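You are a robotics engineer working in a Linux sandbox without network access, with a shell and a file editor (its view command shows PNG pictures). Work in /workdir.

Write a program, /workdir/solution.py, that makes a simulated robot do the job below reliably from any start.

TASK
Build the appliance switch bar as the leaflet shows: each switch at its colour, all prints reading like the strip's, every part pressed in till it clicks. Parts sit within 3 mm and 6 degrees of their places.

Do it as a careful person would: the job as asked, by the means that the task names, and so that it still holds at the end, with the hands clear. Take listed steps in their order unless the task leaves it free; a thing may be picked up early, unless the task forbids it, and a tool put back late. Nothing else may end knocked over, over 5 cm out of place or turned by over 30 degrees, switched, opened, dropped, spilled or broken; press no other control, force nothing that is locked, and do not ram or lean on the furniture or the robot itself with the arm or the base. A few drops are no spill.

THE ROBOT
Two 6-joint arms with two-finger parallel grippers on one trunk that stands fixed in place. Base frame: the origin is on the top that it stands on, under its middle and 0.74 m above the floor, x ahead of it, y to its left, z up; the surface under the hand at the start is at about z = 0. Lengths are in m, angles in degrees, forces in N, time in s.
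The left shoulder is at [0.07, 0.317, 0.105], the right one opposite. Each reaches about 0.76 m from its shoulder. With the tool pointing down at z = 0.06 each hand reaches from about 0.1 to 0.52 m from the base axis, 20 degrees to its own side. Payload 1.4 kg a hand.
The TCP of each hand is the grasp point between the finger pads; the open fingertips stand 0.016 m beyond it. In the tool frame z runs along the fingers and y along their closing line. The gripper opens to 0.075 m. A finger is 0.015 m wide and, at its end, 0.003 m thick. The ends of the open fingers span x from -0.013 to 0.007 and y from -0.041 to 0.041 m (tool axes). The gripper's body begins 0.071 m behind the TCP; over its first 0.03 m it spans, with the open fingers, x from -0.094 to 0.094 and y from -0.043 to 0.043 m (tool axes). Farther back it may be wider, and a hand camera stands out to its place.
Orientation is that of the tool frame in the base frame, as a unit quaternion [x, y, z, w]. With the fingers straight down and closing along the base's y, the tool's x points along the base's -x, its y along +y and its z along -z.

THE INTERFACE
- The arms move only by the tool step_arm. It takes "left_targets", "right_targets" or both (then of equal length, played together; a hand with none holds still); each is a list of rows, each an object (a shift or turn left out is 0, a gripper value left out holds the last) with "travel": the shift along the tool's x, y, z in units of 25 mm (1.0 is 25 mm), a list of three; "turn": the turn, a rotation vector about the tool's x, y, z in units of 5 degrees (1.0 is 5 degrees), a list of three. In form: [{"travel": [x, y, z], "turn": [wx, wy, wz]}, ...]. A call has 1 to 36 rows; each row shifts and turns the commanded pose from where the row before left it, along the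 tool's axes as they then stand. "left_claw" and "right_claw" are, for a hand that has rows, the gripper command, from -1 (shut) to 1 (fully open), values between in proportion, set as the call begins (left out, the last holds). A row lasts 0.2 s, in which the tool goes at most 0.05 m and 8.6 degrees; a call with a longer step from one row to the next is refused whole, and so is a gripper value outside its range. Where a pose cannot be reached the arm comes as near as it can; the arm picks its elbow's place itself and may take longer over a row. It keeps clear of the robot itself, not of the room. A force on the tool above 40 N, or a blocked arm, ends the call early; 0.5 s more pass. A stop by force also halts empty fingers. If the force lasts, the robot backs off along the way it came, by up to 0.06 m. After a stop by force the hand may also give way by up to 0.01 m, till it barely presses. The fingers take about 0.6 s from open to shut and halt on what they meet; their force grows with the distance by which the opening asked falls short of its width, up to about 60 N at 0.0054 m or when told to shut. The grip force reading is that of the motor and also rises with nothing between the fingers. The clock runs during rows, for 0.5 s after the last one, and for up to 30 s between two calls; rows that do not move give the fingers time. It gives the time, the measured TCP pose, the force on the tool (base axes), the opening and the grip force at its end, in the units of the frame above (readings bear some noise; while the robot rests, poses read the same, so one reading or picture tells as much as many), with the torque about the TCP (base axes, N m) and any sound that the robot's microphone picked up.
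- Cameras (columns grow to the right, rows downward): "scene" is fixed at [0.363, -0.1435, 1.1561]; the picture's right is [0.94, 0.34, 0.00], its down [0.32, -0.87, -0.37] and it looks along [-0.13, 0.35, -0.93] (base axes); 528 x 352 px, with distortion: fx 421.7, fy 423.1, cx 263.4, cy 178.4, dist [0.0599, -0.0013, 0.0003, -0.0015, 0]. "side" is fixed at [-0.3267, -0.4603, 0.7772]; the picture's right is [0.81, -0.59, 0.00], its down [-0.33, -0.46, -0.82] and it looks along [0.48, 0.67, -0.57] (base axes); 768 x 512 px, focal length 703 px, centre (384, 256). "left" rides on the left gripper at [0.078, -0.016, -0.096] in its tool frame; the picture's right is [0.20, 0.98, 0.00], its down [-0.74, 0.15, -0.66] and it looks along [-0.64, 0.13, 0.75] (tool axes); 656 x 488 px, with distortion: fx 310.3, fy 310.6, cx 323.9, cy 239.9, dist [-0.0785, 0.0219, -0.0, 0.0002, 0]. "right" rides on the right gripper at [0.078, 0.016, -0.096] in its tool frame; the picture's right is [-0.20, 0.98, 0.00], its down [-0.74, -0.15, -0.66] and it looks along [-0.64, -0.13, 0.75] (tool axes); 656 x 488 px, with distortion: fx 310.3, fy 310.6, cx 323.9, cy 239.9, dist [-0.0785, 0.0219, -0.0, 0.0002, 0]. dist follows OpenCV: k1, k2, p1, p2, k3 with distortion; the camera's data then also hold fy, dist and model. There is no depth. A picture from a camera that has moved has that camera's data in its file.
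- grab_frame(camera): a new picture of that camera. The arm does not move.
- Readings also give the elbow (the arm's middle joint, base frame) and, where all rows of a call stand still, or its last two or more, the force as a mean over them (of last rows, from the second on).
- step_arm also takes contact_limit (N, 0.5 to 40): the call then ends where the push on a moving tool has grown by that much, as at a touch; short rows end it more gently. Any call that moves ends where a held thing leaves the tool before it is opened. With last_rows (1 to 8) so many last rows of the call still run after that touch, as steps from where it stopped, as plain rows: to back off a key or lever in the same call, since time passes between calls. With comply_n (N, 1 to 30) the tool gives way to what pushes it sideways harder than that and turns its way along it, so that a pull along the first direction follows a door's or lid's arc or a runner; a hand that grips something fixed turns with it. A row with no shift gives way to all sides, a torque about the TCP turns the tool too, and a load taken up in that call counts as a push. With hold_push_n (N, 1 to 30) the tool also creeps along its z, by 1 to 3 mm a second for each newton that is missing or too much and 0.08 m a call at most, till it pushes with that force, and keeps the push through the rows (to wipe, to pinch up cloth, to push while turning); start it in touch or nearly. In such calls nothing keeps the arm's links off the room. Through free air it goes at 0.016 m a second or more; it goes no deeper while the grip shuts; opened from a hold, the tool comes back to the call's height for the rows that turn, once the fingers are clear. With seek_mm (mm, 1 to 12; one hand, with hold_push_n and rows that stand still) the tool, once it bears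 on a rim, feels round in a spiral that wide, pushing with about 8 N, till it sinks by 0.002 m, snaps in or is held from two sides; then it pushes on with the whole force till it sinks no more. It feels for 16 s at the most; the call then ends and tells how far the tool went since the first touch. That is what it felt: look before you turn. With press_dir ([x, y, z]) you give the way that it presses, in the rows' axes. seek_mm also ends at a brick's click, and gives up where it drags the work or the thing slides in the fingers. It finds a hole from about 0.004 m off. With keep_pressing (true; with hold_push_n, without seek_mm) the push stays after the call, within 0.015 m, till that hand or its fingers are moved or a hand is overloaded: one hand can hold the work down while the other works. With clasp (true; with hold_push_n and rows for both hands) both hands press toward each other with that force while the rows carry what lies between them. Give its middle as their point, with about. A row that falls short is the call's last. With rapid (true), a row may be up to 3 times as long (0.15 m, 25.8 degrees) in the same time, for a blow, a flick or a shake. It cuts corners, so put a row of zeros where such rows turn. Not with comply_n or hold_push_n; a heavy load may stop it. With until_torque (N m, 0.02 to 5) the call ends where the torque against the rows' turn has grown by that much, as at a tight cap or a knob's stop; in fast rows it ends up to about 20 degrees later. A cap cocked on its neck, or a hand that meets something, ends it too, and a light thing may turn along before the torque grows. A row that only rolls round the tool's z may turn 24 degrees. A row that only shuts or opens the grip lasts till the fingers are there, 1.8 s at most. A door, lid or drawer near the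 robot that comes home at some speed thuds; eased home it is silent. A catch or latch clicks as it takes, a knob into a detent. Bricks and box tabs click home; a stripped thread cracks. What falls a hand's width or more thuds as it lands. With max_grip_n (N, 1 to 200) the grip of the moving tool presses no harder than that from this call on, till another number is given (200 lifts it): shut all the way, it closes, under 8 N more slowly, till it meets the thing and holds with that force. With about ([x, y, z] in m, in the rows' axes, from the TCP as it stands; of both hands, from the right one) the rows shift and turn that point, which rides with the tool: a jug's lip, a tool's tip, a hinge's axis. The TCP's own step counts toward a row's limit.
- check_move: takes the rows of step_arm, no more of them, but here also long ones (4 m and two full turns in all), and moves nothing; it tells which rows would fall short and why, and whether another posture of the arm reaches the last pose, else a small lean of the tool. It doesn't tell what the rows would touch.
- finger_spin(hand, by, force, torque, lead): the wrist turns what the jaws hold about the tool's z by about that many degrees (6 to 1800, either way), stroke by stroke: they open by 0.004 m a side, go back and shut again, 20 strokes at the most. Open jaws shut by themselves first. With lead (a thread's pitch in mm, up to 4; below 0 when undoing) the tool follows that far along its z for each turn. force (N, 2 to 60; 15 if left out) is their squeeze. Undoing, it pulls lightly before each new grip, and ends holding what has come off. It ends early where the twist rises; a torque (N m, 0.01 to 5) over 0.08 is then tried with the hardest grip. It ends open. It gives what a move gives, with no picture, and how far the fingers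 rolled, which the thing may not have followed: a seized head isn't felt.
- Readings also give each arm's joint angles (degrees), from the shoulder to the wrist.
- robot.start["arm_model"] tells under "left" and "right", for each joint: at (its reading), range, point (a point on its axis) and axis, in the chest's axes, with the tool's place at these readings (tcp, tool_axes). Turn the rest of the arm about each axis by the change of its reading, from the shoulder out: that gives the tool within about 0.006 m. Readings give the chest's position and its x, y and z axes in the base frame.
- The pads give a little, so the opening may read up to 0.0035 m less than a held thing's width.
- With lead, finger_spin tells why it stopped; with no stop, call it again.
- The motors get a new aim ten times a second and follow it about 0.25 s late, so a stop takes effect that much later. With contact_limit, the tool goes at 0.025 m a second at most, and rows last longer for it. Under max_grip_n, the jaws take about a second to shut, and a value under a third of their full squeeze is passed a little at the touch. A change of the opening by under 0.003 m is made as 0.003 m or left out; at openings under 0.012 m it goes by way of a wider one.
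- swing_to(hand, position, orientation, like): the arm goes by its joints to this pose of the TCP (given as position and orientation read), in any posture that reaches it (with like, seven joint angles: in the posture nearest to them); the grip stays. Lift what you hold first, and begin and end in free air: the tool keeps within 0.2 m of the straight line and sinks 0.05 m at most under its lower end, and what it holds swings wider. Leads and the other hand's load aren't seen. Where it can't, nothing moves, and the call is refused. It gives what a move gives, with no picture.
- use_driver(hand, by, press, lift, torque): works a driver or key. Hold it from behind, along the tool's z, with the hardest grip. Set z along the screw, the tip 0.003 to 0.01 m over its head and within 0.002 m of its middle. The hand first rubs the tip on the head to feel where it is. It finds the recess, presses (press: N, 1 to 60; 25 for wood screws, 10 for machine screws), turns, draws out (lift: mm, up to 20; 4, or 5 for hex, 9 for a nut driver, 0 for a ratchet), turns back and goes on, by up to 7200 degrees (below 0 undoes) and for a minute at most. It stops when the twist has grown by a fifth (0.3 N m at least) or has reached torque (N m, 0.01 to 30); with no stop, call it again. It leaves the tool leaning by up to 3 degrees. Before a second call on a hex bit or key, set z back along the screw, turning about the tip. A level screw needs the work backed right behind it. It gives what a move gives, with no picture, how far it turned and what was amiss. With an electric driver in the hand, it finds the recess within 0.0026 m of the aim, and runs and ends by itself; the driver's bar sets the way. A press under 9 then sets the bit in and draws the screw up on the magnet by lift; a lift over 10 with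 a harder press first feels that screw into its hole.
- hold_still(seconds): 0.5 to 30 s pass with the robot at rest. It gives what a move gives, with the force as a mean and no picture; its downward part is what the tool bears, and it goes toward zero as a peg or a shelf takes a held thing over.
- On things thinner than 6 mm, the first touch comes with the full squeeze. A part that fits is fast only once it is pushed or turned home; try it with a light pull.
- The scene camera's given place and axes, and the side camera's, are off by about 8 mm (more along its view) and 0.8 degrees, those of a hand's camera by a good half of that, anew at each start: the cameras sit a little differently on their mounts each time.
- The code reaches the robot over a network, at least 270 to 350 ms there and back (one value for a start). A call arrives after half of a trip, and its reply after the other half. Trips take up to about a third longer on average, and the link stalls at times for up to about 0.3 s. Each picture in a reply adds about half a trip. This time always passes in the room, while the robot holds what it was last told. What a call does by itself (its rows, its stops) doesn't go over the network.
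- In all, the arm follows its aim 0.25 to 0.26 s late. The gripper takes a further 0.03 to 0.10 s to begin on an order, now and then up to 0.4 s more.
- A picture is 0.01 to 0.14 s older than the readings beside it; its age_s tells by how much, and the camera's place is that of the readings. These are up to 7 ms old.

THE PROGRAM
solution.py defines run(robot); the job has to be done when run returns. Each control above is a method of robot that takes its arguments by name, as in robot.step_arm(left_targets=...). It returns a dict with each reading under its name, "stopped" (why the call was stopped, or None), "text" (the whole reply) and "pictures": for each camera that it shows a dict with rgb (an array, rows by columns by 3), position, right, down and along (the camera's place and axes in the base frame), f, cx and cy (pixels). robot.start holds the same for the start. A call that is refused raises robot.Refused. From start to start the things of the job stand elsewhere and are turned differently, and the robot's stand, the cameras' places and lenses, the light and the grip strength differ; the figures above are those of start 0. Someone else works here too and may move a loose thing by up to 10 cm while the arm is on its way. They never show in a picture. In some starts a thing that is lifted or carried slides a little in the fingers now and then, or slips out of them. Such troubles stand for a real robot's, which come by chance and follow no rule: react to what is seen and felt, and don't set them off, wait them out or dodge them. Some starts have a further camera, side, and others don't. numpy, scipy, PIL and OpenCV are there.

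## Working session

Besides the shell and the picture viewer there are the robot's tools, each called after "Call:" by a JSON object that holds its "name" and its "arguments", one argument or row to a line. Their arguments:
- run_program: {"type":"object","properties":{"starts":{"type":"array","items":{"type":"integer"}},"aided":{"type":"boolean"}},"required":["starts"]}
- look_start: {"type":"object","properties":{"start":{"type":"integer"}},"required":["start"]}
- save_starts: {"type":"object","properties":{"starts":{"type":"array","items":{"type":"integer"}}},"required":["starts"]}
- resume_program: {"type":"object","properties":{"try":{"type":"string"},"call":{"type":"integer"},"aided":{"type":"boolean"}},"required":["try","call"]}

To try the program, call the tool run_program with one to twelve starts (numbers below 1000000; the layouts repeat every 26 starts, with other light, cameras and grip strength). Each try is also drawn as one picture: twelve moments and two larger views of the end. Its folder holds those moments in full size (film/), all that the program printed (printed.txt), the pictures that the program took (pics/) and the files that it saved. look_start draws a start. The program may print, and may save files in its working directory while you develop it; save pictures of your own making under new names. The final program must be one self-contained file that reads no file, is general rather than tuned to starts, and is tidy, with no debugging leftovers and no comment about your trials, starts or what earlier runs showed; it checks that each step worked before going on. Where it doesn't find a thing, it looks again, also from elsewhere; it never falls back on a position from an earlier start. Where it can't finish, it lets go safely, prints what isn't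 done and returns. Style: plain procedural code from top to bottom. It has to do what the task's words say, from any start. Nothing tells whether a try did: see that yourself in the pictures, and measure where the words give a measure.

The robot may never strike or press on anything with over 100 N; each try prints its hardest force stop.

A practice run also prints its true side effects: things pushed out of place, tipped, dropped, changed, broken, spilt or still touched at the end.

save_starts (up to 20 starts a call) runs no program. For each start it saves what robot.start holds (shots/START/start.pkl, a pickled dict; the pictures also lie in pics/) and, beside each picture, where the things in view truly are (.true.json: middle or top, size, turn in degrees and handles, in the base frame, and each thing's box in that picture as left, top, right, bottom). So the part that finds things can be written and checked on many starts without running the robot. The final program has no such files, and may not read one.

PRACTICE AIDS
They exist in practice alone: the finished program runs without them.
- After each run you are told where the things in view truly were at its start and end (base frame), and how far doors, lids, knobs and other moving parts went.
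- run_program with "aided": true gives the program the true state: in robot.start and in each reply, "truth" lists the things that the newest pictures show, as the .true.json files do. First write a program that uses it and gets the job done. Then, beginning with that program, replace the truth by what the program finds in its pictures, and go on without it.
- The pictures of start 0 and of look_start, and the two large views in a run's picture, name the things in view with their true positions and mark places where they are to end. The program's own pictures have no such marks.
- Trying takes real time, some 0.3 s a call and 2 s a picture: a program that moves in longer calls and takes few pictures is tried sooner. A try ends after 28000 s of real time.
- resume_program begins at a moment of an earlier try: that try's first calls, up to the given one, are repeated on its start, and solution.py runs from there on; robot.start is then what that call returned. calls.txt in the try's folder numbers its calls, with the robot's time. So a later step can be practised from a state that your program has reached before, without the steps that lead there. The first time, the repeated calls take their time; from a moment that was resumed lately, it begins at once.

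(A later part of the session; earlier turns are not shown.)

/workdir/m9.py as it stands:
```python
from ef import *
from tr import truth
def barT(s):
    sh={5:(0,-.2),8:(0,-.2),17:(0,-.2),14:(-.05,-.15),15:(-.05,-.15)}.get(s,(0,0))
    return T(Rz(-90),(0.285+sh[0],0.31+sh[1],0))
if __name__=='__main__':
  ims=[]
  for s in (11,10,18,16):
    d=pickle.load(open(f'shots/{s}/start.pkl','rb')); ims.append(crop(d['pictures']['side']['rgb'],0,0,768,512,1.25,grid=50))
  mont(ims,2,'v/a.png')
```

```bash
cd /workdir; cat src/3_vision.py
```

```text
# ---------------------------------------------------------------- fitting shapes to pictures

def make_view(picture, camera=None):
    """An undistorted picture with its camera's pose and maps of its edges by direction."""
    lens = np.array([(picture["f"], 0, picture["cx"]), (0, picture.get("fy", picture["f"]), picture["cy"]), (0, 0, 1)])
    size = picture["rgb"].shape[1::-1]
    maps = cv2.initUndistortRectifyMap(lens, np.array(picture.get("dist", np.zeros(5)), float), None, lens, size, cv2.CV_32F)
    rgb = cv2.remap(picture["rgb"].astype(np.float32), *maps, cv2.INTER_CUBIC, borderMode=cv2.BORDER_REPLICATE)
    rgb = cv2.GaussianBlur(np.clip(rgb, 0, 255), (0, 0), 0.6)
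    if camera is None:
        camera = shift(*np.multiply(picture["position"], 1000))
        camera[:3, :3] = Rotation.from_matrix(np.transpose([picture[k] for k in ("right", "down", "along")])).as_matrix()
    return Record(rgb=rgb, lens=lens, size=np.array(size), camera=camera, screens=[], edge_maps={})


def edge_maps(view, blur):
    if 0 not in view.edge_maps:
        soft = cv2.GaussianBlur(np.sqrt(view.rgb + 8), (0, 0), 0.7)
        dx, dy = (cv2.Sobel(soft, cv2.CV_32F, k, 1 - k, scale=1 / 8) for k in (1, 0))
        xx, xy, yy = ((a * b).sum(2) for a, b in ((dx, dx), (dx, dy), (dy, dy)))
        strength, angle = (xx + yy) / (xx + yy + 0.12), np.arctan2(2 * xy, xx - yy)
        view.edge_maps[0] = [strength * np.maximum(np.cos(angle - np.float32(k * np.pi / 4)), 0) ** 2 for k in range(8)]
    if blur not in view.edge_maps:
        kernel = cv2.getStructuringElement(cv2.MORPH_ELLIPSE, (blur | 1, blur | 1))
        maps = np.array([cv2.GaussianBlur(cv2.dilate(one, kernel), (0, 0), blur / 2) for one in view.edge_maps[0]])
        maps -= 0.6 * maps.mean(0)
        maps[:, [0, -1]] = maps[:, :, [0, -1]] = 0
        view.edge_maps[blur] = maps
    return view.edge_maps[blur]


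def project(view, points, pose=np.eye(4)):
    seen = carry(inv(view.camera) @ pose, points) @ view.lens.T
    return seen[..., :2] / np.maximum(seen[..., 2:], 1e-3)


def in_frame(view, pixels, border):
    return ((pixels > border) & (pixels < view.size - 1 - border)).all(-1)


def colours_at(view, pixels):
    pixels = np.atleast_3d(pixels.astype(np.float32)).reshape(len(pixels), -1, 2)
    return cv2.remap(view.rgb, pixels, None, cv2.INTER_LINEAR, borderMode=cv2.BORDER_REPLICATE)


def visible_edges(view, shape, pose, screens=None):
    """The shape's edge points that can be seen, with the edges' normals in the picture."""
    pixels = project(view, shape.points, pose)
    along = project(view, shape.points + shape.directions, pose) - pixels
    length = norm(along, axis=1)
    shown = in_frame(view, pixels, 4) & (length > 0.15)
    if shape.planes is not None:
        shown[shown] = ~hidden(shape.planes, shape.points[shown], (inv(pose) @ view.camera)[:3, 3])
    if screens is not None:
        shown[shown] = ~hidden(screens, carry(pose, shape.points[shown]), view.camera[:3, 3])
    return shape.points[shown], along[shown, ::-1] * (-1, 1) / length[shown, None]


def rate(view, shape, poses, blur, screens=None, most=160):
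    """How well each of some like poses of the shape lies on the picture's edges."""
    points, normals = visible_edges(view, shape, poses[0], screens)
    if len(points) < 12:
        return np.zeros(len(poses))
    every = len(points) // most + 1
    layer = np.round(np.arctan2(normals[::every, 1], normals[::every, 0]) * 8 / np.pi).astype(int) % 8
    x, y = np.moveaxis(np.clip(project(view, points[::every], poses) + 0.5, 0, view.size - 1).astype(int), -1, 0)
    return edge_maps(view, blur)[layer, y, x].mean(1)


def edge_offsets(view, pixels, normals, reach):
    """How far along its normal the picture has an edge for each pixel, and how far to trust it."""
    steps = np.arange(-reach - 2.0, reach + 3)
    across = pixels[:, None] + steps[:, None] * normals[:, None]
    profile = sum(colours_at(view, across + k * normals[:, None, ::-1] * (-1, 1)) for k in (-2, 0, 2)) / 3
    slope = norm(profile[:, 2:] - profile[:, :-2], axis=2) / 2
    middle = slope[:, 1:-1]
    contrast = middle / np.sqrt(profile[:, 2:-2].mean(2) / 128 + 0.15)
    peaks = (middle >= slope[:, :-2]) & (middle > slope[:, 2:]) & (contrast > 4.5)
    merit = peaks * np.sqrt(contrast) * np.exp(-(steps[2:-2] / reach) ** 2)
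    row, best = np.arange(len(pixels)), merit.argmax(1)
    a, b, c = (slope[row, best + k] for k in range(3))
    trust = peaks[row, best] * np.minimum(1, contrast[row, best] / 16)
    return np.where(trust > 0, steps[best + 2] + 0.5 * (a - c) / np.minimum(a - 2 * b + c, -1e-6), 0), trust


def align(view, shape, pose, pivot, doubt, screens=None, move=np.zeros(6), reaches=(6, 4, 3, 2, 2)):
    """Moves the shape about the pivot, within the doubt, till its edges lie on the picture's."""
    local, prior = inv(pivot) @ pose, np.diag(1 / np.square(doubt))
    for reach in reaches:
        points, normals = visible_edges(view, shape, pivot @ twist(move) @ local, screens)
        if len(points) < 12:
            return Record(pose=pose, score=0, count=0)
        pixels = project(view, points, pivot @ twist(move) @ local)
        offsets, trust = edge_offsets(view, pixels, normals, reach)
        nudged = project(view, points, pivot @ twist(move + np.eye(6) * 0.01) @ local)
        slope = ((nudged - pixels) * normals).sum(2).T / 0.01
        change = np.zeros(6)
        for _ in range(4):
            misses = offsets - slope @ change
            weights = trust / (1 + (misses * 4 / reach) ** 2) ** 2 * 4 / reach ** 2
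            knowledge = slope.T @ (slope * weights[:, None])
            change = np.linalg.solve(knowledge + prior, slope.T @ (weights * offsets) - prior @ move)
        move = move + change
    hits = (trust > 0) & (np.abs(misses) < 0.8)
    return Record(pose=pivot @ twist(move) @ local, score=hits.mean(), count=len(points), move=move, knowledge=knowledge)


def fit(view, shape, pose, pivot, doubt, screens=None, enough=0.7, tries=3):
    """Like align, but if that fails it searches the whole doubt from coarse to fine."""
    doubt = np.array(doubt, float)
    best = align(view, shape, pose, pivot, doubt, screens)
    for _ in range(tries):
        if best.score >= enough:
            break
        moves = np.zeros((1, 6))
        for blur, share in ((9, 1), (5, 0.4), (3, 0.15)):
            moves = np.r_[moves, moves[job.random.integers(len(moves), size=2500)] + job.random.normal(size=(2500, 6)) * doubt * share]
            moves = moves[np.argsort(-rate(view, shape, pivot @ twist(moves) @ inv(pivot) @ pose, blur, screens))[:12]]
        for move in moves[[0, 5]]:
            best = max(best, align(view, shape, pose, pivot, doubt, screens, move), key=lambda result: result.score)
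    return best


def calibrate_mount(hand, view):
    """Finds where the camera sits on the gripper from the edges of the fingers."""
    edges = []
    for side, corners in ((-1, [(7.44, 2.83, 15.96), (6.8, 0, 15.96), (7.57, 7.74, -11.82), (7.62, 21.11, -44),
                                (-4.98, -0.4, 14.61), (-45.9, 2.05, -32)]),
                          (1, [(7.77, 2.69, 15.7), (6.78, 0, 15.7), (8.08, 7.29, -11.96), (8.21, 22.11, -48),
                               (-4.59, -0.38, 14.54), (-45.5, 1.83, -32)])):
        corners = (np.array(corners) + (0, hand.width / 2, 0)) * (1, side * hand.side, 1)
        edges += list(corners[[(0, 2), (2, 3), (0, 1), (4, 5)], :])
    points, directions = spread_along(edges, 1)
    fingers = Record(points=points, directions=directions, planes=None)
    view.camera = hand.mount
    result = fit(view, fingers, np.eye(4), shift(*hand.mount[:3, 3]), (5, 5, 5, 0.3, 0.3, 0.3), enough=0.9)
    if result.score > 0.6:
        hand.mount = inv(result.pose) @ hand.mount
    return result.score > 0.6


def built_shape():
    """The bar with all that has been fitted to it so far."""
    pieces = [(BAR, np.eye(4))] + [(SHAPES[part.kind], part.pose) for part in job.parts if part.fitted and part.kind != "grommet"]
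    return Record(points=np.concatenate([carry(pose, shape.points) for shape, pose in pieces]),
                  directions=np.concatenate([shape.directions @ pose[:3, :3].T for shape, pose in pieces]),
                  planes=faces(np.concatenate([carry(pose, shape.solids) for shape, pose in pieces])))


def look(hand):
    """A picture from the hand, placed by the bar where that is in sight, else by the arm's model."""
    picture = job.robot.grab_frame(camera=hand.name)["pictures"][hand.name]
    tool = tool_at(hand, hand.q)
    view = make_view(picture, tool @ hand.mount)
    gripper = list(gripper_solids(hand.width))
    held = [] if hand.held is None else list(carry(hand.grip, SHAPES[hand.held.kind].solids))
    screens = faces([*carry(tool, np.array(gripper + held)), *arm_solids(hand, hand.q)[:-2], *FURNITURE])
    slope = sensitivity(hand, hand.q)
    floor = np.array([0.45, 0.45, 0.45, 0.17, 0.17, 0.17])
    doubt = np.sqrt(np.diag(slope @ hand.doubt @ slope.T) + 4 * floor ** 2)
    bar = built_shape()
    view.placed = False
    if len(visible_edges(view, bar, np.eye(4), screens)[0]) > 70:
        result = fit(view, bar, np.eye(4), tool, doubt, screens, 0.65, 2 if hand.calibrated else 10)
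        view.placed = result.score > (0.5 if hand.calibrated else 0.62) and result.count > 70
        if view.placed:
            tool = inv(result.pose) @ tool
            learn(hand, hand.q, tool, np.diag(floor ** 2) + 4 * inv(result.knowledge + np.eye(6) * 1e-3))
    view.hand, view.tool, view.camera = hand, tool, tool @ hand.mount
    view.bias = inv(tool) @ tool_at(hand, hand.q)
    if hand.held is not None:
        hand.held.pose = tool @ hand.grip
    view.screens = [*carry(tool, np.array(gripper)), *arm_solids(hand, hand.q)[:-2]]
    view.doubt = np.where(view.placed, floor * 2, doubt)
    if view.placed:
        read_strip(view)
    return view


def search_bar(view):
    """Likely poses of the bar on the bench, in the frame that the view's camera is given in."""
    places = lattice(np.arange(120, 460, 6), np.arange(-150, 520, 6))
    places = places[np.argsort(norm(places - places.mean(0), axis=1))]
    blur = 3 if view.camera[2, 3] > 600 else 9
    board = np.r_[lattice((-150, -138, 138, 150), (-30, 0, 30), [18]), lattice(np.arange(-120, 121, 40), [45], [18])]
    guesses = []
    for angle in np.arange(-126, -53, 4):
        poses = shift(*places.T, 0) @ turn("z", angle)
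        poses = poses[in_frame(view, project(view, poses[:, :3, 3]), 20)]
        if len(poses):
            red, green, _ = np.moveaxis(colours_at(view, project(view, board, poses)), -1, 0)
            scores = rate(view, BAR, poses, blur) * (red > 1.13 * green).mean(1)
            guesses += [(scores[k], poses[k]) for k in np.argsort(-scores)[:40:10]]
    guesses.sort(key=lambda guess: -guess[0])
    doubt = (8, 8, 8, 1, 1, 3) if blur == 3 else (15, 15, 12, 4, 4, 4)
    results = [fit(view, BAR, pose, pose, doubt, tries=int(blur > 3)) for score, pose in guesses[:12] if score > 0.6 * guesses[0][0]]
    return max(results, key=lambda result: result.score, default=Record(score=0))


# ---------------------------------------------------------------- recognising the parts

def hue_name(colours):
    """The rocker colour of each pixel, or "" where it is too pale or too dark for one."""
    hue, saturation, value = cv2.cvtColor(np.float32(colours).reshape(-1, 1, 3) / 255, cv2.COLOR_RGB2HSV)[:, 0].T
    names = np.select([(hue < 16) | (hue > 330), (hue > 36) & (hue < 66) & (saturation > 0.66),
                       (hue > 105) & (hue < 170), (hue > 195) & (hue < 250)], ["red", "yellow", "green", "blue"], "")
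    return np.where((saturation > 0.48) & (value > 0.13), names, "")


def commonest_hue(colours, share):
    names = hue_name(colours)
    best = max(("red", "yellow", "green", "blue"), key=lambda name: (names == name).sum())
    return best if (names == best).mean() > share else "fuse"


def read_module(view, part, screens):
    """Reads a module's colour and which way its print runs, if this view shows them better than before."""
    eye = (inv(part.pose) @ view.camera)[:3, 3]
    scale = (view.lens[0, 0] / norm(eye)) ** 2
    face = lattice(np.arange(-7.5, 8), np.arange(-12.5, 13), [FLANGE + 1.5])
    sides = np.r_[lattice([-9.6, 9.6], np.arange(-12.5, 13), [FLANGE + 1.7]), lattice(np.arange(-7.5, 8), [-14.3, 14.3], [FLANGE + 1.7])]
    facing = np.r_[np.full(len(face), eye[2] - FLANGE), 2 * np.where(np.abs(sides[:, 0]) > 9, np.sign(sides[:, 0]) * eye[0],
                                                                     np.sign(sides[:, 1]) * eye[1])] / norm(eye)
    points = np.r_[face, sides]
    pixels = project(view, points, part.pose)
    shown = (facing > 0.25) & in_frame(view, pixels, 2) & ~hidden(SHAPES["module"].planes, points, eye, 0.6)
    shown &= ~hidden(screens, carry(part.pose, points), view.camera[:3, 3], 1)
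    area = facing[shown].sum() * scale
    if area > max(25, 0.7 * part.colour_seen):
        part.kind, part.colour_seen = commonest_hue(colours_at(view, pixels[shown]), 0.35), area
    if shown[:len(face)].mean() > 0.9 and facing[0] > 0.5 and scale > 1.8:
        top = FLANGE + (0.25 if part.kind == "fuse" else 3)
        patch = lattice(np.arange(-7.5, 7.6, 0.5), np.arange(-12.5, 12.6, 0.5), [top])
        grey = colours_at(view, project(view, patch, part.pose)).mean(2).reshape(31, 51)
        ink = np.abs(grey - np.median(grey))[np.r_[2:9, 22:29]].mean(0)
        upper, lower = np.sort(ink[30:])[-6:].mean(), np.sort(ink[:21])[-6:].mean()
        if max(upper, lower) > 1.6 * min(upper, lower):
            part.pose, part.print_seen = part.pose @ turn("z", 0 if upper > lower else 180), True


def read_strip(view):
    """Notes the colour of the strip's mark at each slot that is in full view; a fuse has none."""
    screens = screens_for(view)
    for x, votes in zip(SLOTS, job.strip):
        points = lattice(x + np.arange(-8, 9, 4), (-38, -35.5), [18.2])
        pixels = project(view, points)
        if in_frame(view, pixels, 4).all() and not hidden(screens, points, view.camera[:3, 3]).any():
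            votes.append(commonest_hue(colours_at(view, pixels), 0.5))


def screens_for(view, part=None):
    others = [carry(other.pose, SHAPES[other.kind].solids) for other in job.parts if other is not part]
    return faces([*view.screens, *BAR.solids, *FURNITURE, *(solid for solids in others for solid in solids)])


def is_bench(colours):
    """The bench is a pale green."""
    red, green, blue = np.moveaxis(np.log(colours + 6), -1, 0)
    greenness = green - (red + blue) / 2
    return (greenness > 0.075) & (greenness < 0.5) & (red - green < 0.04)


def looks_right(view, kind, pose, screens):
    """Whether the place that the part would cover has the part's colour rather than the bench's."""
    points = SHAPES[kind].points * 0.7
    points = points[in_frame(view, project(view, points, pose), 2) & ~hidden(screens, carry(pose, points), view.camera[:3, 3])]
    if len(points) < 10:
        return False
    colours = colours_at(view, project(view, points, pose))[:, 0]
    dark = np.median(colours.mean(1)) / np.median(view.rgb[::8, ::8].max(2)[:30])
    return is_bench(colours).mean() < 0.3 and (dark < 0.62 if kind == "grommet" else dark > 0.3 or kind in FRAMES)


def refit(view, part, leeway=(2.5, 2.5, 1, 1, 1, 4)):
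    """Looks for the part close to where it was. Gives True, False, or None if that place is out of sight."""
    shape, screens = SHAPES[part.kind], screens_for(view, part)
    whole = (~hidden(shape.planes, shape.points, (inv(part.pose) @ view.camera)[:3, 3])).sum()
    if len(visible_edges(view, shape, part.pose, screens)[0]) < whole * (0.3 if part.kind in FRAMES else 0.65):
        return None
    result = fit(view, shape, part.pose, shift(*part.pose[:3, 3]), np.hypot(leeway, view.doubt), screens, 0.68, 2)
    if result.score < 0.52 or not looks_right(view, part.kind, result.pose, screens):
        return False
    part.pose, part.score = result.pose, result.score
    if part.kind in MODULES:
        read_module(view, part, screens)
    return True


def new_part(kind, pose, score):
    return Record(kind=kind, pose=pose, score=score, fitted=False, colour_seen=0, print_seen=False, failures=0)


def identify(view, place):
    """The module or grommet that lies about this place, or None."""
    screens = screens_for(view)
    offsets = lattice(np.arange(-18, 19, 3), np.arange(-18, 19, 3))
    offsets = offsets[np.argsort(norm(offsets, axis=1))] + place
    blur = 3 if norm(view.camera[:3, 3] - (*place, 0)) > 230 else 5
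    guesses = []
    for kind, rests in (("module", MODULE_RESTS), ("grommet", GROMMET_RESTS)):
        for rest in rests:
            lying = abs(rest[2, 2]) < 0.9
            middle = shift(*-carry(rest, (0, 0, -5 * (kind == "module")))[:2], 0) @ rest
            found = []
            for angle in range(0, 360 if lying else 180 if kind == "module" else 1, 10):
                poses = shift(*offsets.T, 0) @ turn("z", angle) @ middle
                scores = rate(view, SHAPES[kind], poses, blur, most=70)
                found.append((scores.max(), poses[scores.argmax()]))
            found.sort(key=lambda guess: -guess[0])
            guesses += [(kind, pose) for _, pose in found[:5 if rest is ON_SIDE else 2]]
    best = None
    for kind, pose in guesses:
        result = align(view, SHAPES[kind], pose, shift(*pose[:3, 3]), np.hypot((4, 4, 1, 1, 1, 8), view.doubt), screens)
        if result.score > (0.55 if best is None else best.score) and result.count > 30 and looks_right(view, kind, result.pose, screens):
            best = new_part(kind, result.pose, result.score)
    if best is not None and best.kind == "module":
        read_module(view, best, screens)
    return best


def in_plain_sight(view, points):
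    rays = view.camera[:3, 3] - points
    return (in_frame(view, project(view, points), 22) & (norm(rays, axis=1) < 400) & (rays[:, 2] > 0.55 * norm(rays, axis=1))
            & ~hidden(faces(view.screens), points, view.camera[:3, 3], 7))


def forget(part):
    if part.kind not in FRAMES:
        job.parts = [other for other in job.parts if other is not part]


def notice(view, but=None):
    """Brings the list of loose parts up to date with what this view shows."""
    for part in [part for part in job.parts if not part.fitted and part is not view.hand.held and part is not but]:
        if in_plain_sight(view, part.pose[None, :3, 3])[0] and refit(view, part) is False:
            forget(part)
    pixels = lattice(np.arange(3, view.size[0], 4), np.arange(3, view.size[1], 4))
    pixels = pixels[~is_bench(colours_at(view, pixels)[:, 0])]
    rays = np.c_[pixels, np.ones(len(pixels))] @ (view.camera[:3, :3] @ inv(view.lens)).T
    eye = view.camera[:3, 3]
    rays = rays[rays[:, 2] < -0.5 * norm(rays, axis=1)]
    points = eye + rays * (12 - eye[2]) / rays[:, 2:]
    points = points[(points[:, :2] > BENCH[::2]).all(1) & (points[:, :2] < BENCH[1::2]).all(1) & (norm(points - eye, axis=1) < 420)]
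    held = [carry(part.pose, solid) for part in job.parts if part is view.hand.held for solid in SHAPES[part.kind].hull]
    known = faces([*view.screens, *held, *surroundings(view.hand)])
    on_bench = eye + (points - eye) * (eye[2] - 1) / (eye[2] - 12)
    points = points[~hidden(known, on_bench, eye, 3)]
    for _ in range(8):
        if len(points) < 8:
            break
        areas = (4 * norm(points - eye, axis=1) / view.lens[0, 0]) ** 2
        near = norm(points[::3, None] - points, axis=2) < 20
        if (near @ areas).max() < 130:
            break
        place = points[near[(near @ areas).argmax()]].mean(0)
        part = identify(view, place[:2])
        if part is not None and all(norm(part.pose[:3, 3] - other.pose[:3, 3]) > 18 for other in job.parts):
            job.parts.append(part)
            points = points[~hidden(faces(carry(part.pose, SHAPES[part.kind].hull)), points, eye, 4)]
        points = points[norm(points - place, axis=1) > 22]
```

```bash
cd /workdir; cat src/4_search.py src/5_planning.py
```

```text
# ---------------------------------------------------------------- looking round

def park(hand, swing):
    """Folds the arm where it is, then swings it aside."""
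    anchor(hand)
    folded = np.where([1, 0, 0, 0, 0, 0], hand.aim, FOLDED)
    follow(hand, [np.r_[folded[:5], hand.aim[5]], np.r_[swing, folded[1:]]])


def make_room_for(hand):
    other = job.hands["right" if hand.name == "left" else "left"]
    aside = np.r_[75 if other.name == "left" else 0, FOLDED[1:]]
    if np.abs(other.q - aside).max() > 5:
        travel(other, aside)


def reach_any(hand, postures):
    """Goes to the first of some postures that there is a clear way to."""
    for q in postures[:4]:
        try:
            travel(hand, q, 75)
            return True
        except Trouble:
            continue
    return False


def viewpoints(hand, target, ranges, margin=20):
    """Clear postures from which the hand's camera sees a point, the nearest first."""
    angle, tilt, reach = lattice(np.arange(0, 360, 15), (-25, -12, 0, 12, 25), ranges).T
    sight = np.outer(reach, (-0.33, 0.05 * hand.side, 0.94)) + hand.mount[:3, 3]
    q = joints_for(hand, shift(*target) @ turn("z", angle) @ turn("y", tilt) @ DOWN @ shift(*-sight.T))
    q = q[slack(q) > 1]
    if len(q):
        planes = faces(surroundings(hand))
        q = q[clearance(hand, q, planes, 75, load_points(hand)) > margin]
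        eyes = (tool_at(hand, q) @ hand.mount)[:, :3, 3]
        q = q[[not hidden(planes, [np.add(target, (0, 0, 20))], eye)[0] for eye in eyes]]
    return q[np.argsort(norm((q - hand.q) * EFFORT, axis=1))]


def find_bar():
    """Finds the bar roughly, and with that where the arms stand in its frame."""
    hand = job.hands["left"]
    for swing in (None, -10, -45, 25):
        if swing is None:
            view = make_view(job.robot.grab_frame(camera="scene")["pictures"]["scene"])
        else:
            follow(hand, [np.array([swing, -25, 115, 85, 0, 0.0])])
            view = make_view(job.robot.grab_frame(camera="left")["pictures"]["left"], hand.read @ hand.mount)
        result = search_bar(view)
        if result.score > 0.4:
            level = shift(*result.pose[:2, 3], 0) @ turn("z", np.degrees(np.arctan2(result.pose[1, 0], result.pose[0, 0])))
            for each in job.hands.values():
                each.stand, each.errors, each.doubt = inv(level) @ each.foot, 0 * ERROR_SIZES, np.diag(ERROR_SIZES ** 2)
                # The tool itself is nearly where it is read, whatever the joints' offsets.
                q = np.array([0, 15, 100, 65, 0, 0.0])
                learn(each, q, tool_at(each, q), np.diag(np.square([14, 14, 5, 30, 30, 30])))
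            if calibrate_arm(hand):
                return
    raise Trouble("the bar was not found")


def calibrate_arm(hand):
    """Looks at the bar from unlike postures."""
    make_room_for(hand)
    nearest = np.clip(hand.stand[0, 3], -70, 100)
    tried, sights = [], 0
    for _ in range(8):
        q = viewpoints(hand, (nearest + (job.random.uniform(-50, 50) if sights else 0), 0, 40), (190, 230), 25 if sights else 45)
        if len(q):
            novelty = np.min([norm(q - old, axis=1) for old in tried], 0) if tried else -norm(q[:, 4:], axis=1)
            reach_any(hand, q[np.argsort(0.2 * norm(q - hand.q, axis=1) - np.minimum(novelty, 70))])
            tried.append(hand.q)
            sights += look(hand).placed
            hand.calibrated = sights >= 2
        if sights == 4:
            break
    return hand.calibrated


def explore(found, around=None):
    """Looks over the bench, or the part of it round a place, till found() holds."""
    cells = lattice(np.arange(BENCH[0] + 20, BENCH[1] - 20, 30), np.arange(BENCH[2] + 50, BENCH[3] - 10, 30), [20])
    if around is not None:
        cells = cells[norm(cells[:, :2] - around[:2], axis=1) < 130]
    for hand in job.hands.values():
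        cells = cells[distance(faces([*BAR.solids, *arm_solids(hand, hand.q)[:5]]), cells) > 8]
    for hand, reach in zip(job.hands.values(), (570, 520)):
        for _ in range(20):
            mine = norm(cells[:, :2] - hand.stand[:2, 3], axis=1) < reach
            if found() or not mine.any():
                break
            if not hand.calibrated and not calibrate_arm(hand):
                break
            make_room_for(hand)
            first = np.argmin(np.where(mine, norm(cells - tool_at(hand, hand.q)[:3, 3], axis=1), np.inf))
            target = cells[mine & (norm(cells - cells[first], axis=1) < 150)].mean(0)
            choices = viewpoints(hand, target, (240, 280))[:60]
            if not len(choices):
                choices = viewpoints(hand, cells[first], (180, 240, 300))[:60]
            gripper = gripper_solids(75)
            gains = [in_plain_sight(Record(camera=tool @ hand.mount, lens=hand.lens, size=hand.size, screens=carry(tool, gripper)), cells).sum()
                     for tool in tool_at(hand, choices)] if len(choices) else []
            if reach_any(hand, choices[np.argsort(-np.divide(gains, 150 + norm((choices - hand.q) * EFFORT, axis=1)))]):
                view = look(hand)
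                notice(view)
                seen = in_plain_sight(view, cells) & ~hidden(faces([*BAR.solids, *FURNITURE]), cells, view.camera[:3, 3])
            else:
                seen = np.zeros(len(cells), bool)
            cells = cells[~seen & ((np.arange(len(cells)) != first) | (seen.sum() > 3))]
    return found()


def get_ready(robot):
    job.robot, job.reading = robot, robot.start
    for name in ("left", "right"):
        set_up_hand(name)
    take_reading(robot.start)
    for hand in job.hands.values():
        view = make_view(robot.start["pictures"][hand.name])
        hand.lens, hand.size = view.lens, view.size
        known = calibrate_mount(hand, view)
        park(hand, 75 if hand.name == "left" else 0)
        if not known:
            calibrate_mount(hand, make_view(robot.grab_frame(camera=hand.name)["pictures"][hand.name]))
    find_bar()
    job.parts += [new_part(kind, pose, 0) for kind, pose in RACK_PLACES.items()]


# ---------------------------------------------------------------- planning a part's way to its seat

HOVER = 45


def grasp_pair(place, tilt, width, cost, pad=(1, 0, 13), play=8):
    """The two grasps that close along the place's y, tilted about it, with the place at this point of the pads."""
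    return [Record(tool=place @ turn("y", tilt) @ DOWN @ turn("z", flip) @ inv(shift(*pad)),
                   width=width, opening=min(75, width + 2 * play), cost=cost) for flip in (0, 180)]


def grasps_for(kind):
    """Grasps as poses of the tool in the part's frame; the usual ones cost nothing."""
    grasps = []
    if kind == "grommet":
        for tilt, play in lattice((0, 10, -10, 22, -22, 34, -34), (7, 4)):
            grasps += grasp_pair(shift(0, 0, CAP / 2), tilt, 26, abs(tilt) // 12 + 7 - play, (-1, 0, 14.5), play)[:1]
    elif kind in FRAMES:
        for x, tilt, depth in lattice((0, -30, 30, -60, 60), (0, -12, 12, -24, 24), (9, 14)):
            cost = (x / 15) ** 2 + abs(tilt) // 13 * 2 + depth - 9
            grasps += grasp_pair(shift(x, 0, 4.5), tilt, np.ptp(SHAPES[kind].skin[:, 1]), cost, (0, 0, depth))
    else:
        flange, across, deep = shift(0, 0, FLANGE / 2), turn("z", 90), shift(0, 0, -4.8) @ turn("x", 90)
        grasps += grasp_pair(flange, 0, 38, 0, (-1, 0, 13)) + grasp_pair(flange @ across, 0, 24.8, 12, (-1, 0, 13))
        grasps += grasp_pair(shift(0, 0, -10), 180, 32.9, 3)
        for side in (-1, 1):
            grasps += grasp_pair(flange, 20 * side, 38, 6, (-1, 0, 13))
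            for tilt in (36, 42, 48, 57, 66, 75, 84.4, 94, 103, 112, 122, 132):
                grasps += grasp_pair(flange @ shift(3.5 * side, 0, 0), tilt * side, 38, 0 if tilt in (42, 84.4) else 1)
                grasps += grasp_pair(flange @ shift(6 * side, 0, 0), tilt * side, 38, 8, play=4)
            for tilt in (42, 54, 66, 78, 90, 102, 114, 126, 138):
                grasps += grasp_pair(deep @ shift(3 * side, 0, 0), tilt * side, 34.8, 12, play=5)
                grasps += grasp_pair(flange @ across @ shift(10 * side, 0, 0), tilt * side, 24.8, 3)
            grasps += grasp_pair(flange @ shift(10.5 * side, 0, 0), 84.4 * side, 38, 9, play=5)
    return grasps


def hover_over(tool):
    """Back from a pose, half way between straight up and straight back."""
    away = (0, 0, 1) - tool[..., :3, 2]
    return shift(*np.moveaxis(HOVER * away / norm(away, axis=-1, keepdims=True), -1, 0)) @ tool


def hold_costs(hand, tools, opening, planes, lean):
    """How awkward it is to take or let go of a part with the tool at these poses; endless where it can't be done."""
    costs = np.full(len(tools), np.inf)
    left = np.flatnonzero((np.abs(tools[:, 2, 1]) < 0.2) & (tools[:, 2, 2] < -np.cos(np.radians(lean))))
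    if len(left):
        q, above = joints_for(hand, np.array([tools[left], hover_over(tools[left])]))
        spare = np.minimum(slack(q), slack(above) + 1)
        left, q, above, spare = (values[spare > 1.5] for values in (left, q, above, spare))
    if len(left):
        gap = np.minimum(clearance(hand, q, planes, opening), clearance(hand, above, planes, opening) - 2)
        costs[left] = np.where(gap > 1, 14 / np.maximum(gap, 1) + 8 / spare + np.abs(q[:, 4]) / 60, np.inf)
    return costs + 3 * (hand.name == "right")


def placing_costs(hand, plan, grasp, planes):
    tools = plan.poses @ grasp.tool
    return np.r_[hold_costs(hand, tools[plan.is_seat], grasp.width + 5, planes, plan.lean),
                 hold_costs(hand, tools[~plan.is_seat], grasp.opening, planes, 56)]


def resting_places(part, seat):
    """Poses on free bench, near the part and its seat, in which it can be set down for a new grasp."""
    if part.kind in FRAMES:
        places = shift((-155, 0, 155), 135, 12)
        others = [other.pose[:3, 3] for other in job.parts if other.kind in FRAMES and not other.fitted and other is not part]
        return places[[all(norm(place[:3, 3] - other) > 280 for other in others) for place in places]]
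    spots = lattice(np.arange(BENCH[0] + 70, BENCH[1] - 40, 20), np.arange(BENCH[2] + 70, BENCH[3], 20), [10])
    hand = job.hands["left"]
    room = distance(faces([*surroundings(hand, part), *arm_solids(hand, hand.q)[:5]]), spots)
    merit = 2.5 * np.minimum(room, 90) - 0.6 * norm(spots - seat[:3, 3], axis=1) - 0.4 * norm(spots - part.pose[:3, 3], axis=1)
    chosen = []
    for spot in spots[room > 45][np.argsort(-merit[room > 45])]:
        if len(chosen) < 9 + 3 * part.failures and all(norm(spot - other) > 65 for other in chosen):
            chosen.append(spot)
    rests = GROMMET_RESTS[:1]
    if part.kind in MODULES:
        now = max((rest @ turn("z", k) for rest in MODULE_RESTS for k in (0, 180)), key=lambda rest: rest[2, :3] @ part.pose[2, :3])
        rests = [UPRIGHT] if now[2, 2] > 0.9 else [UPRIGHT, now] if now[2, 2] > -0.9 else [UPRIGHT, now, ON_SIDE]
    turned = np.concatenate([turn("z", np.arange(0, 360, 20)) @ rest for rest in rests])
    return np.concatenate([shift(x, y, 0) @ turned for x, y, _ in chosen])


def make_plan(part, seat):
    """The poses that the part can be brought to, with the cost of getting from each to the seat."""
    seats = seat @ turn("z", np.arange(0, 360, 90 if part.kind == "grommet" else 360))
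    poses = np.r_[seats, resting_places(part, seat)]
    plan = Record(poses=poses, is_seat=np.arange(len(poses)) < len(seats), lean=12 if part.kind in MODULES else 28,
                  planes={name: faces(surroundings(hand, part)) for name, hand in job.hands.items()})
    costs = np.array([placing_costs(hand, plan, grasp, plan.planes[hand.name]) + grasp.cost / 2 for hand in job.hands.values()
                      for grasp in grasps_for(part.kind) if grasp.cost <= 4 * part.failures])
    detour = (norm(poses[:, :3, 3] - seat[:3, 3], axis=1) + norm(poses[:, :3, 3] - part.pose[:3, 3], axis=1)) / 150
    plan.to_go = np.where(plan.is_seat, 0, np.inf)
    for _ in range(4):
        onward = (costs + plan.to_go).min(1, keepdims=True)
        plan.to_go = np.where(plan.is_seat, 0, (costs + onward).min(0) + detour + 12)
    return plan


def choose_grasp(part, plan):
    """The best hand and grasp for the part as it lies. After failures, chance has a say."""
    poses = part.pose @ turn("z", np.arange(0, 360, 15 if part.kind == "grommet" else 360))
    options = []
    for hand in job.hands.values():
        for grasp in grasps_for(part.kind):
            costs = hold_costs(hand, poses @ grasp.tool, grasp.opening, plan.planes[hand.name], 56)
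            costs += grasp.cost + part.failures * job.random.uniform(0, 4, len(poses))
            options.append((costs.min(), hand, grasp, poses[costs.argmin()]))
    least, best = np.inf, None
    for cost, hand, grasp, pose in sorted(options, key=lambda option: option[0]):
        if cost + (0 if abs(grasp.tool[2, 2]) > 0.85 else plan.to_go[~plan.is_seat].min()) < least:
            cost += (placing_costs(hand, plan, grasp, plan.planes[hand.name]) + plan.to_go).min()
            if cost < least:
                least, best, part.pose = cost, (hand, grasp), pose
    if best is None:
        raise Trouble("no grasp leads to the seat")
    return best


def choose_place(hand, plan, may_fit):
    """The index of the best of the plan's poses for the part as it is held."""
    as_held = Record(tool=inv(hand.grip), width=hand.grasp.width, opening=hand.grasp.opening)
    costs = placing_costs(hand, plan, as_held, faces(surroundings(hand))) + np.minimum(plan.to_go, 500)
    costs += norm(joints_for(hand, plan.poses @ as_held.tool) - hand.q, axis=1) / 100
    costs[plan.is_seat] += 0 if may_fit else np.inf
    if not np.isfinite(costs.min()):
        raise Trouble("there is no place for the part as it is held")
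    return costs.argmin()
```

```bash
cd /workdir; cat src/6_handling.py src/7_job.py; cat lg.sh pv.py; cat t6.py
```

```text
# ---------------------------------------------------------------- picking up and setting down

def set_fingers(hand, width, **options):
    step(hand, np.zeros((1, 6)), claw_for(width), **options)


def check_hold(hand, leeway=(0.4, 0.3, 0.4, 0.4, 0.5, 0.4)):
    """Looks how the part sits in the fingers, where it may have slid."""
    part, view = hand.held, look(hand)
    if hand.width < hand.grasp.width - 9:
        raise Trouble("the part has left the fingers")
    shape, screens, pads = SHAPES[part.kind], screens_for(view, part), view.tool @ shift(0, 0, 10)
    steady = align(view, shape, part.pose, pads, leeway, screens)
    slid = fit(view, shape, part.pose, pads, (3, 0.8, 3, 1.5, 6, 1.5), screens, 0.72)
    result = slid if slid.score > steady.score + 0.1 else steady
    dbg('  hold %.2f %.2f' % (steady.score, slid.score), 'n', result.count, 'w %.1f' % hand.width, untwist(inv(part.pose) @ result.pose))
    if result.score < 0.45:
        raise Trouble("the part is not seen in the fingers")
    part.pose = result.pose
    if part.kind in MODULES:
        read_module(view, part, screens)
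    hand.grip = inv(view.tool) @ part.pose
    return view


def pick_up(hand, part, grasp):
    """Touches nothing if a close look at the part calls for a new plan."""
    make_room_for(hand)
    travel(hand, joints_for(hand, hover_over(part.pose @ grasp.tool)), grasp.opening)
    before, kind, view = part.pose, part.kind, look(hand)
    there = refit(view, part)
    dbg('  refit', there, '%.2f' % part.score, part.kind, untwist(inv(before) @ part.pose))
    if there is False:
        forget(part)
    notice(view, part)
    if there is None:
        raise Trouble("the part is out of sight")
    change = untwist(inv(before) @ part.pose)
    if not there or part.kind != kind or norm(change[:3]) > 7 or norm(change[3:]) > 12:
        return
    tool = part.pose @ grasp.tool @ view.bias
    glide(hand, tool)
    dbg('  arrive', tool_at(hand, hand.q)[:3, 3] - tool[:3, 3], 'dq', hand.q - hand.aim, 'q', hand.q.round(), 'gap', clearance(hand, hand.q[None], faces(surroundings(hand, part)), hand.width), job.reading[hand.name + '_contact_force'])
    if settle(hand, tool, 1.2) > 3:
        raise Trouble("the fingers did not get round the part")
    set_fingers(hand, 0, max_grip_n=40 if part.kind == "grommet" else 55)
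    dbg('  grip', tool_at(hand, hand.q)[:3, 3] - tool[:3, 3], 'w %.1f' % hand.width, 'of', grasp.width, job.reading[hand.name + '_grasp_force'])
    hand.held, hand.grasp = part, grasp
    hand.grip = inv(tool_at(hand, hand.q) @ inv(view.bias)) @ part.pose
    hand.grip = shift(0, -(hand.grip @ grasp.tool)[1, 3], 0) @ hand.grip
    glide(hand, raised(tool, 18))
    check_hold(hand, (1.2, 0.7, 1.2, 1, 1, 1))


def let_go(hand, width):
    """Opens the fingers and backs off."""
    hand.held.pose = tool_at(hand, hand.q) @ hand.grip
    set_fingers(hand, width)
    hand.held = None
    glide(hand, hover_over(tool_at(hand, hand.q)))


def set_down(hand, pose):
    part = hand.held
    travel(hand, joints_for(hand, hover_over(pose @ inv(hand.grip))))
    view = check_hold(hand)
    notice(view)
    pose = min((pose, pose @ turn("z", 180)), key=lambda each: norm(each - part.pose))
    tool = pose @ inv(hand.grip) @ view.bias
    glide(hand, tool)
    dbg('  down', tool_at(hand, hand.q)[:3, 3] - tool[:3, 3], job.reading[hand.name + '_contact_force'])
    let_go(hand, hand.grasp.opening)


# ---------------------------------------------------------------- fitting

def line_up(hand, pose, tip):
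    """Brings the held part to a pose, by pictures that show both it and the bar."""
    reach = 120 if hand.held.kind in FRAMES else 0 if hand.held.kind == "grommet" else 19
    for attempt in range(5):
        view = check_hold(hand)
        tool = pose @ inv(hand.grip) @ view.bias
        error = untwist(inv(pose @ shift(*tip)) @ hand.held.pose @ shift(*tip))
        dbg('  line', np.round(error, 1).tolist(), view.placed)
        if abs(error[5]) > 90 and reach:
            raise Trouble("the print runs the other way")
        if attempt == 4 or view.placed and max(norm(error[:2]), abs(error[2]) / 3, abs(np.radians(error[5])) * reach) < 0.7:
            return view
        if norm(error[:3]) > 3 or norm(error[3:5]) > 2:
            glide(hand, tool)
            settle(hand, tool, 0.7)
        else:
            nudge(hand, carry(hand.grip, tip), -pose[:3, :3] @ error[:3] * (1, 1, 0.5), error[5] * (reach > 0))


def push_till_click(hand):
    """Pushes down on what the hand touches, harder and harder, and eases off again."""
    start, clicks = tool_at(hand, hand.q), job.clicks
    before = job.reading[hand.name + "_contact_force"][2]
    for depth in range(6, 70, 5):
        glide(hand, raised(start, -depth))
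        force, sunk = job.reading[hand.name + "_contact_force"][2], start[2, 3] - tool_at(hand, hand.q)[2, 3]
        dbg('   push', depth, 'f %.1f' % (force - before), 'moved', tool_at(hand, hand.q)[:3, 3] - start[:3, 3])
        if job.clicks > clicks or force > 33 or sunk > 5:
            break
    glide(hand, tool_at(hand, hand.q))
    return job.clicks > clicks


def insert(hand, seat):
    part = hand.held
    depth = {"grommet": STEM, "grid": 7, "plate": 13}.get(part.kind, BODY)
    travel(hand, joints_for(hand, hover_over(seat @ inv(hand.grip))))
    view = line_up(hand, raised(seat, depth + 3), (0, 0, -depth * (part.kind not in FRAMES)))
    start = tool_at(hand, hand.aim)
    lag = start[2, 3] - tool_at(hand, hand.q)[2, 3]
    above, read = part.pose[2, 3] - seat[2, 3], tool_at(hand, hand.q)
    for height in sorted({max(depth - 8, -1), -1}, reverse=True):
        glide(hand, raised(start, height - above - lag), 0.25)
        reached = above + tool_at(hand, hand.q)[2, 3] - read[2, 3]
        dbg('   enter', height, 'reached %.1f' % reached, (tool_at(hand, hand.q) - read)[:2, 3], job.reading[hand.name + '_contact_force'])
        if reached > height + 6:
            glide(hand, raised(start, 5))
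            raise Trouble("the part did not go in")
    clicked = push_till_click(hand)
    let_go(hand, hand.grasp.width + 5)
    view = look(hand)
    result = fit(view, SHAPES[part.kind], seat, seat, (2, 2, 4, 3, 3, 3), screens_for(view, part))
    dbg('  SEATED', part.kind, clicked, '%.2f' % result.score, untwist(inv(seat) @ result.pose))
    part.pose, part.fitted = seat, True


# ---------------------------------------------------------------- the job

def next_part(seats):
    """The handiest loose part for one of the open seats, and that seat's index."""
    held = [hand.held for hand in job.hands.values() if hand.held is not None]
    for unread in (False, True):
        pairs = [(norm(part.pose[:3, 3] - seat[:3, 3]) + 200 * part.failures - 500 * (part.pose[2, 2] > 0.9), k, part)
                 for part in held or job.parts if not part.fitted for k, (kind, seat) in enumerate(seats)
                 if part.kind == ("module" if unread and kind in MODULES else kind)]
        if pairs:
            return min(pairs, key=lambda pair: pair[0])[1:]
    return (0, held[0]) if held else None


def recover(hand):
    """After trouble: rises clear and, if the part has left the fingers, looks for it."""
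    set_fingers(hand, 0 if hand.held else hand.width)
    place = tool_at(hand, hand.q)
    if hand.held is not None and hand.width < hand.grasp.width - 9:
        forget(hand.held)
        hand.held, count = None, len(job.parts)
        glide(hand, hover_over(place), claw=1)
        notice(look(hand))
        explore(lambda: len(job.parts) > count, place[:3, 3])
    elif place[2, 3] < 90:
        glide(hand, hover_over(place))


def fill(seats):
    """Fits a part to each of the seats, given as (kind, pose)."""
    for _ in range(16 * len(seats)):
        if not explore(lambda: next_part(seats) is not None):
            raise Trouble("a part was not found")
        index, part = next_part(seats)
        kind, seat = seats[index]
        hand = next((hand for hand in job.hands.values() if hand.held is part), None)
        try:
            plan = make_plan(part, seat)
            if hand is None:
                hand, grasp = choose_grasp(part, plan)
                dbg('PICK', part.kind, 'for', kind, 'at', part.pose[:3, 3], hand.name, 'cost', grasp.cost, 'from', -grasp.tool[:3, 2], 'x', grasp.tool[:3, 0])
                pick_up(hand, part, grasp)
            if hand.held is part:
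                place = choose_place(hand, plan, part.kind == kind and (kind not in MODULES or part.print_seen))
                dbg('PLACE', part.kind, plan.poses[place][:3, 3], plan.poses[place][2, :3], plan.is_seat[place], part.print_seen)
                if plan.is_seat[place]:
                    insert(hand, plan.poses[place])
                    del seats[index]
                else:
                    set_down(hand, plan.poses[place])
        except Trouble as trouble:
            dbg('TROUBLE', trouble)
            part.failures += 1
            if hand is not None:
                recover(hand)
        if not seats:
            return
    raise Trouble("too many attempts")


def run(robot):
    get_ready(robot)
    explore(lambda: len(job.parts) >= 12)
    dbg([''.join(v[0] for v in votes) for votes in job.strip]); _parts()
    top = BOX_TOP + GRID_THICK
    fill([("grommet", shift(x, 0, FLOOR)) for x in (-60, 60)])
    fill([("grid", shift(0, 0, BOX_TOP))])
    fill([(kind, shift(x, 0, top)) for kind, x in zip(("red", "blue", "green", "yellow"), SLOTS[::2])])
    fill([("fuse", shift(x, 0, top)) for x in SLOTS[1::2]])
    fill([("plate", shift(0, 0, top))])
    dbg([''.join(v[0] for v in votes) for votes in job.strip])
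    make_room_for(job.hands["right"])
#!/bin/bash
# lg.sh RUN pattern : filtered log
for d in runs/$1*; do echo "== $d"; grep -E "${2:-TROUBLE|SEATED|Error|real time}" $d/dev.txt | cut -c1-${3:-150}; done
import sys,pickle,glob
exec(''.join(open(f).read() for f in sorted(glob.glob('src/[1-9]*.py'))))
from mont import mont
np.set_printoptions(suppress=True,linewidth=200,precision=2)
def load(run):
    return pickle.load(open(glob.glob(f'runs/{run}*/views.pkl')[0],'rb'))
def restore(L,k,parts_from=None):
    e=L[k]; p=dict(e['pic']); p['rgb']=cv2.imdecode(p['rgb'],1)
    v=make_view(p,e['camera']); v.tool=e['tool']; v.placed=e['placed']; v.doubt=e['doubt']; v.screens=e['screens']; v.bias=e['bias']
    job.hands=e['hands']; v.hand=job.hands[e['hand'].name]
    job.parts=L[k if parts_from is None else parts_from]['parts']
    for x,h in zip(job.parts,e['held']):
        if h and parts_from is None: v.hand.held=x
    return v
def draw(v,items,z=1,box=None,dots=True):
    im=np.clip(v.rgb[:,:,::-1],0,255).astype(np.uint8)
    x0,y0,x1,y1=box or (0,0,*v.size)
    im=cv2.resize(im[y0:y1,x0:x1],None,fx=z,fy=z,interpolation=cv2.INTER_CUBIC)
    for shape,pose in items:
        pts,_=visible_edges(v,shape,pose)
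        for x,y in project(v,pts,pose):
            cv2.circle(im,(int(round((x-x0+.5)*z-.5)),int(round((y-y0+.5)*z-.5))),0 if z<3 else 1,(255,0,255),-1)
    return im
def around(v,pt,r):
    x,y=project(v,[pt])[0].astype(int); x=int(np.clip(x,r,v.size[0]-r)); y=int(np.clip(y,r,v.size[1]-r)); return (x-r,y-r,x+r,y+r)
if __name__=='__main__':
    L=load(sys.argv[1]); ims=[]; ks=[int(a) for a in sys.argv[2:]]
    for k in ks:
        v=restore(L,k); items=[(SHAPES[p.kind],v.tool@v.hand.grip if p is v.hand.held else p.pose) for p in job.parts]
        ims.append(draw(v,items+[(BAR,np.eye(4))] if len(ks)<3 else [],1 if len(ks)>1 else 2))
    mont(ims,min(len(ks),2 if len(ks)<5 else 3),'v/a.png',ks)
exec(open("pv.py").read().split("if __name__")[0])
import time
from tr import truth
from m9 import barT
def setup(s):
    d=pickle.load(open(f'shots/{s}/start.pkl','rb')); job.reading=d
    for n in ('left','right'): set_up_hand(n)
    take_reading(d); B=barT(s); B[:3,3]*=1000
    for h in job.hands.values(): h.stand=inv(B)@h.foot; h.q=h.aim=np.r_[75 if h.side>0 else 0,FOLDED[1:]]; h.errors=0*ERROR_SIZES; h.errors[3]=2
    job.parts=[new_part(k,p,0) for k,p in RACK_PLACES.items()]
    for t in truth(s):
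        c=carry(inv(B),np.array(t['centre'])*1000)
        if 'module' in t['name']: job.parts.append(new_part(t['name'].split()[0],shift(c[0],c[1],0)@turn('z',t['yaw']-90)@shift(4.5,0,0)@ON_SIDE,0))
        if 'grommet' in t['name']: job.parts.append(new_part('grommet',shift(c[0],c[1],STEM),0))
def seat_for(p):
    return {'grommet':shift(60*np.sign(p.pose[0,3]),0,FLOOR),'grid':shift(0,0,BOX_TOP),'plate':shift(0,0,BOX_TOP+GRID_THICK)}.get(p.kind,shift(SLOTS[{'red':0,'blue':2,'green':4,'yellow':6,'fuse':7}.get(p.kind,0)],0,BOX_TOP+GRID_THICK))
if __name__=='__main__':
  for s in range(int(sys.argv[1]),int(sys.argv[2])):
    setup(s); out=[]
    for p in job.parts:
        old=p.pose; o=''
        for k in range(7):
            plan=make_plan(p,seat_for(p))
            try: h,g=choose_grasp(p,plan)
            except Trouble as e:
                if p.failures<2: p.failures+=1; o+='?'; continue
                o+='!!%s'%p.pose[:2,3].round(); break
            q0=joints_for(h,p.pose@g.tool); c0=clearance(h,q0[None],faces(surroundings(h,p)),g.opening)[0]
            h.grip=inv(g.tool); h.grasp=g; h.held=p; sv=h.q; h.q=q0
            i=choose_place(h,plan,True); p.pose=plan.poses[i]; h.held=None; h.q=sv
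            o+=h.name[0].upper() if g.cost>=6 else h.name[0]
            if c0<2.5: o+='(%.1f)'%c0
            if plan.is_seat[i]: break
        p.pose=old; p.failures=0; out.append(p.kind[:3]+':'+o)
    print(s,' '.join(out),flush=True)
```

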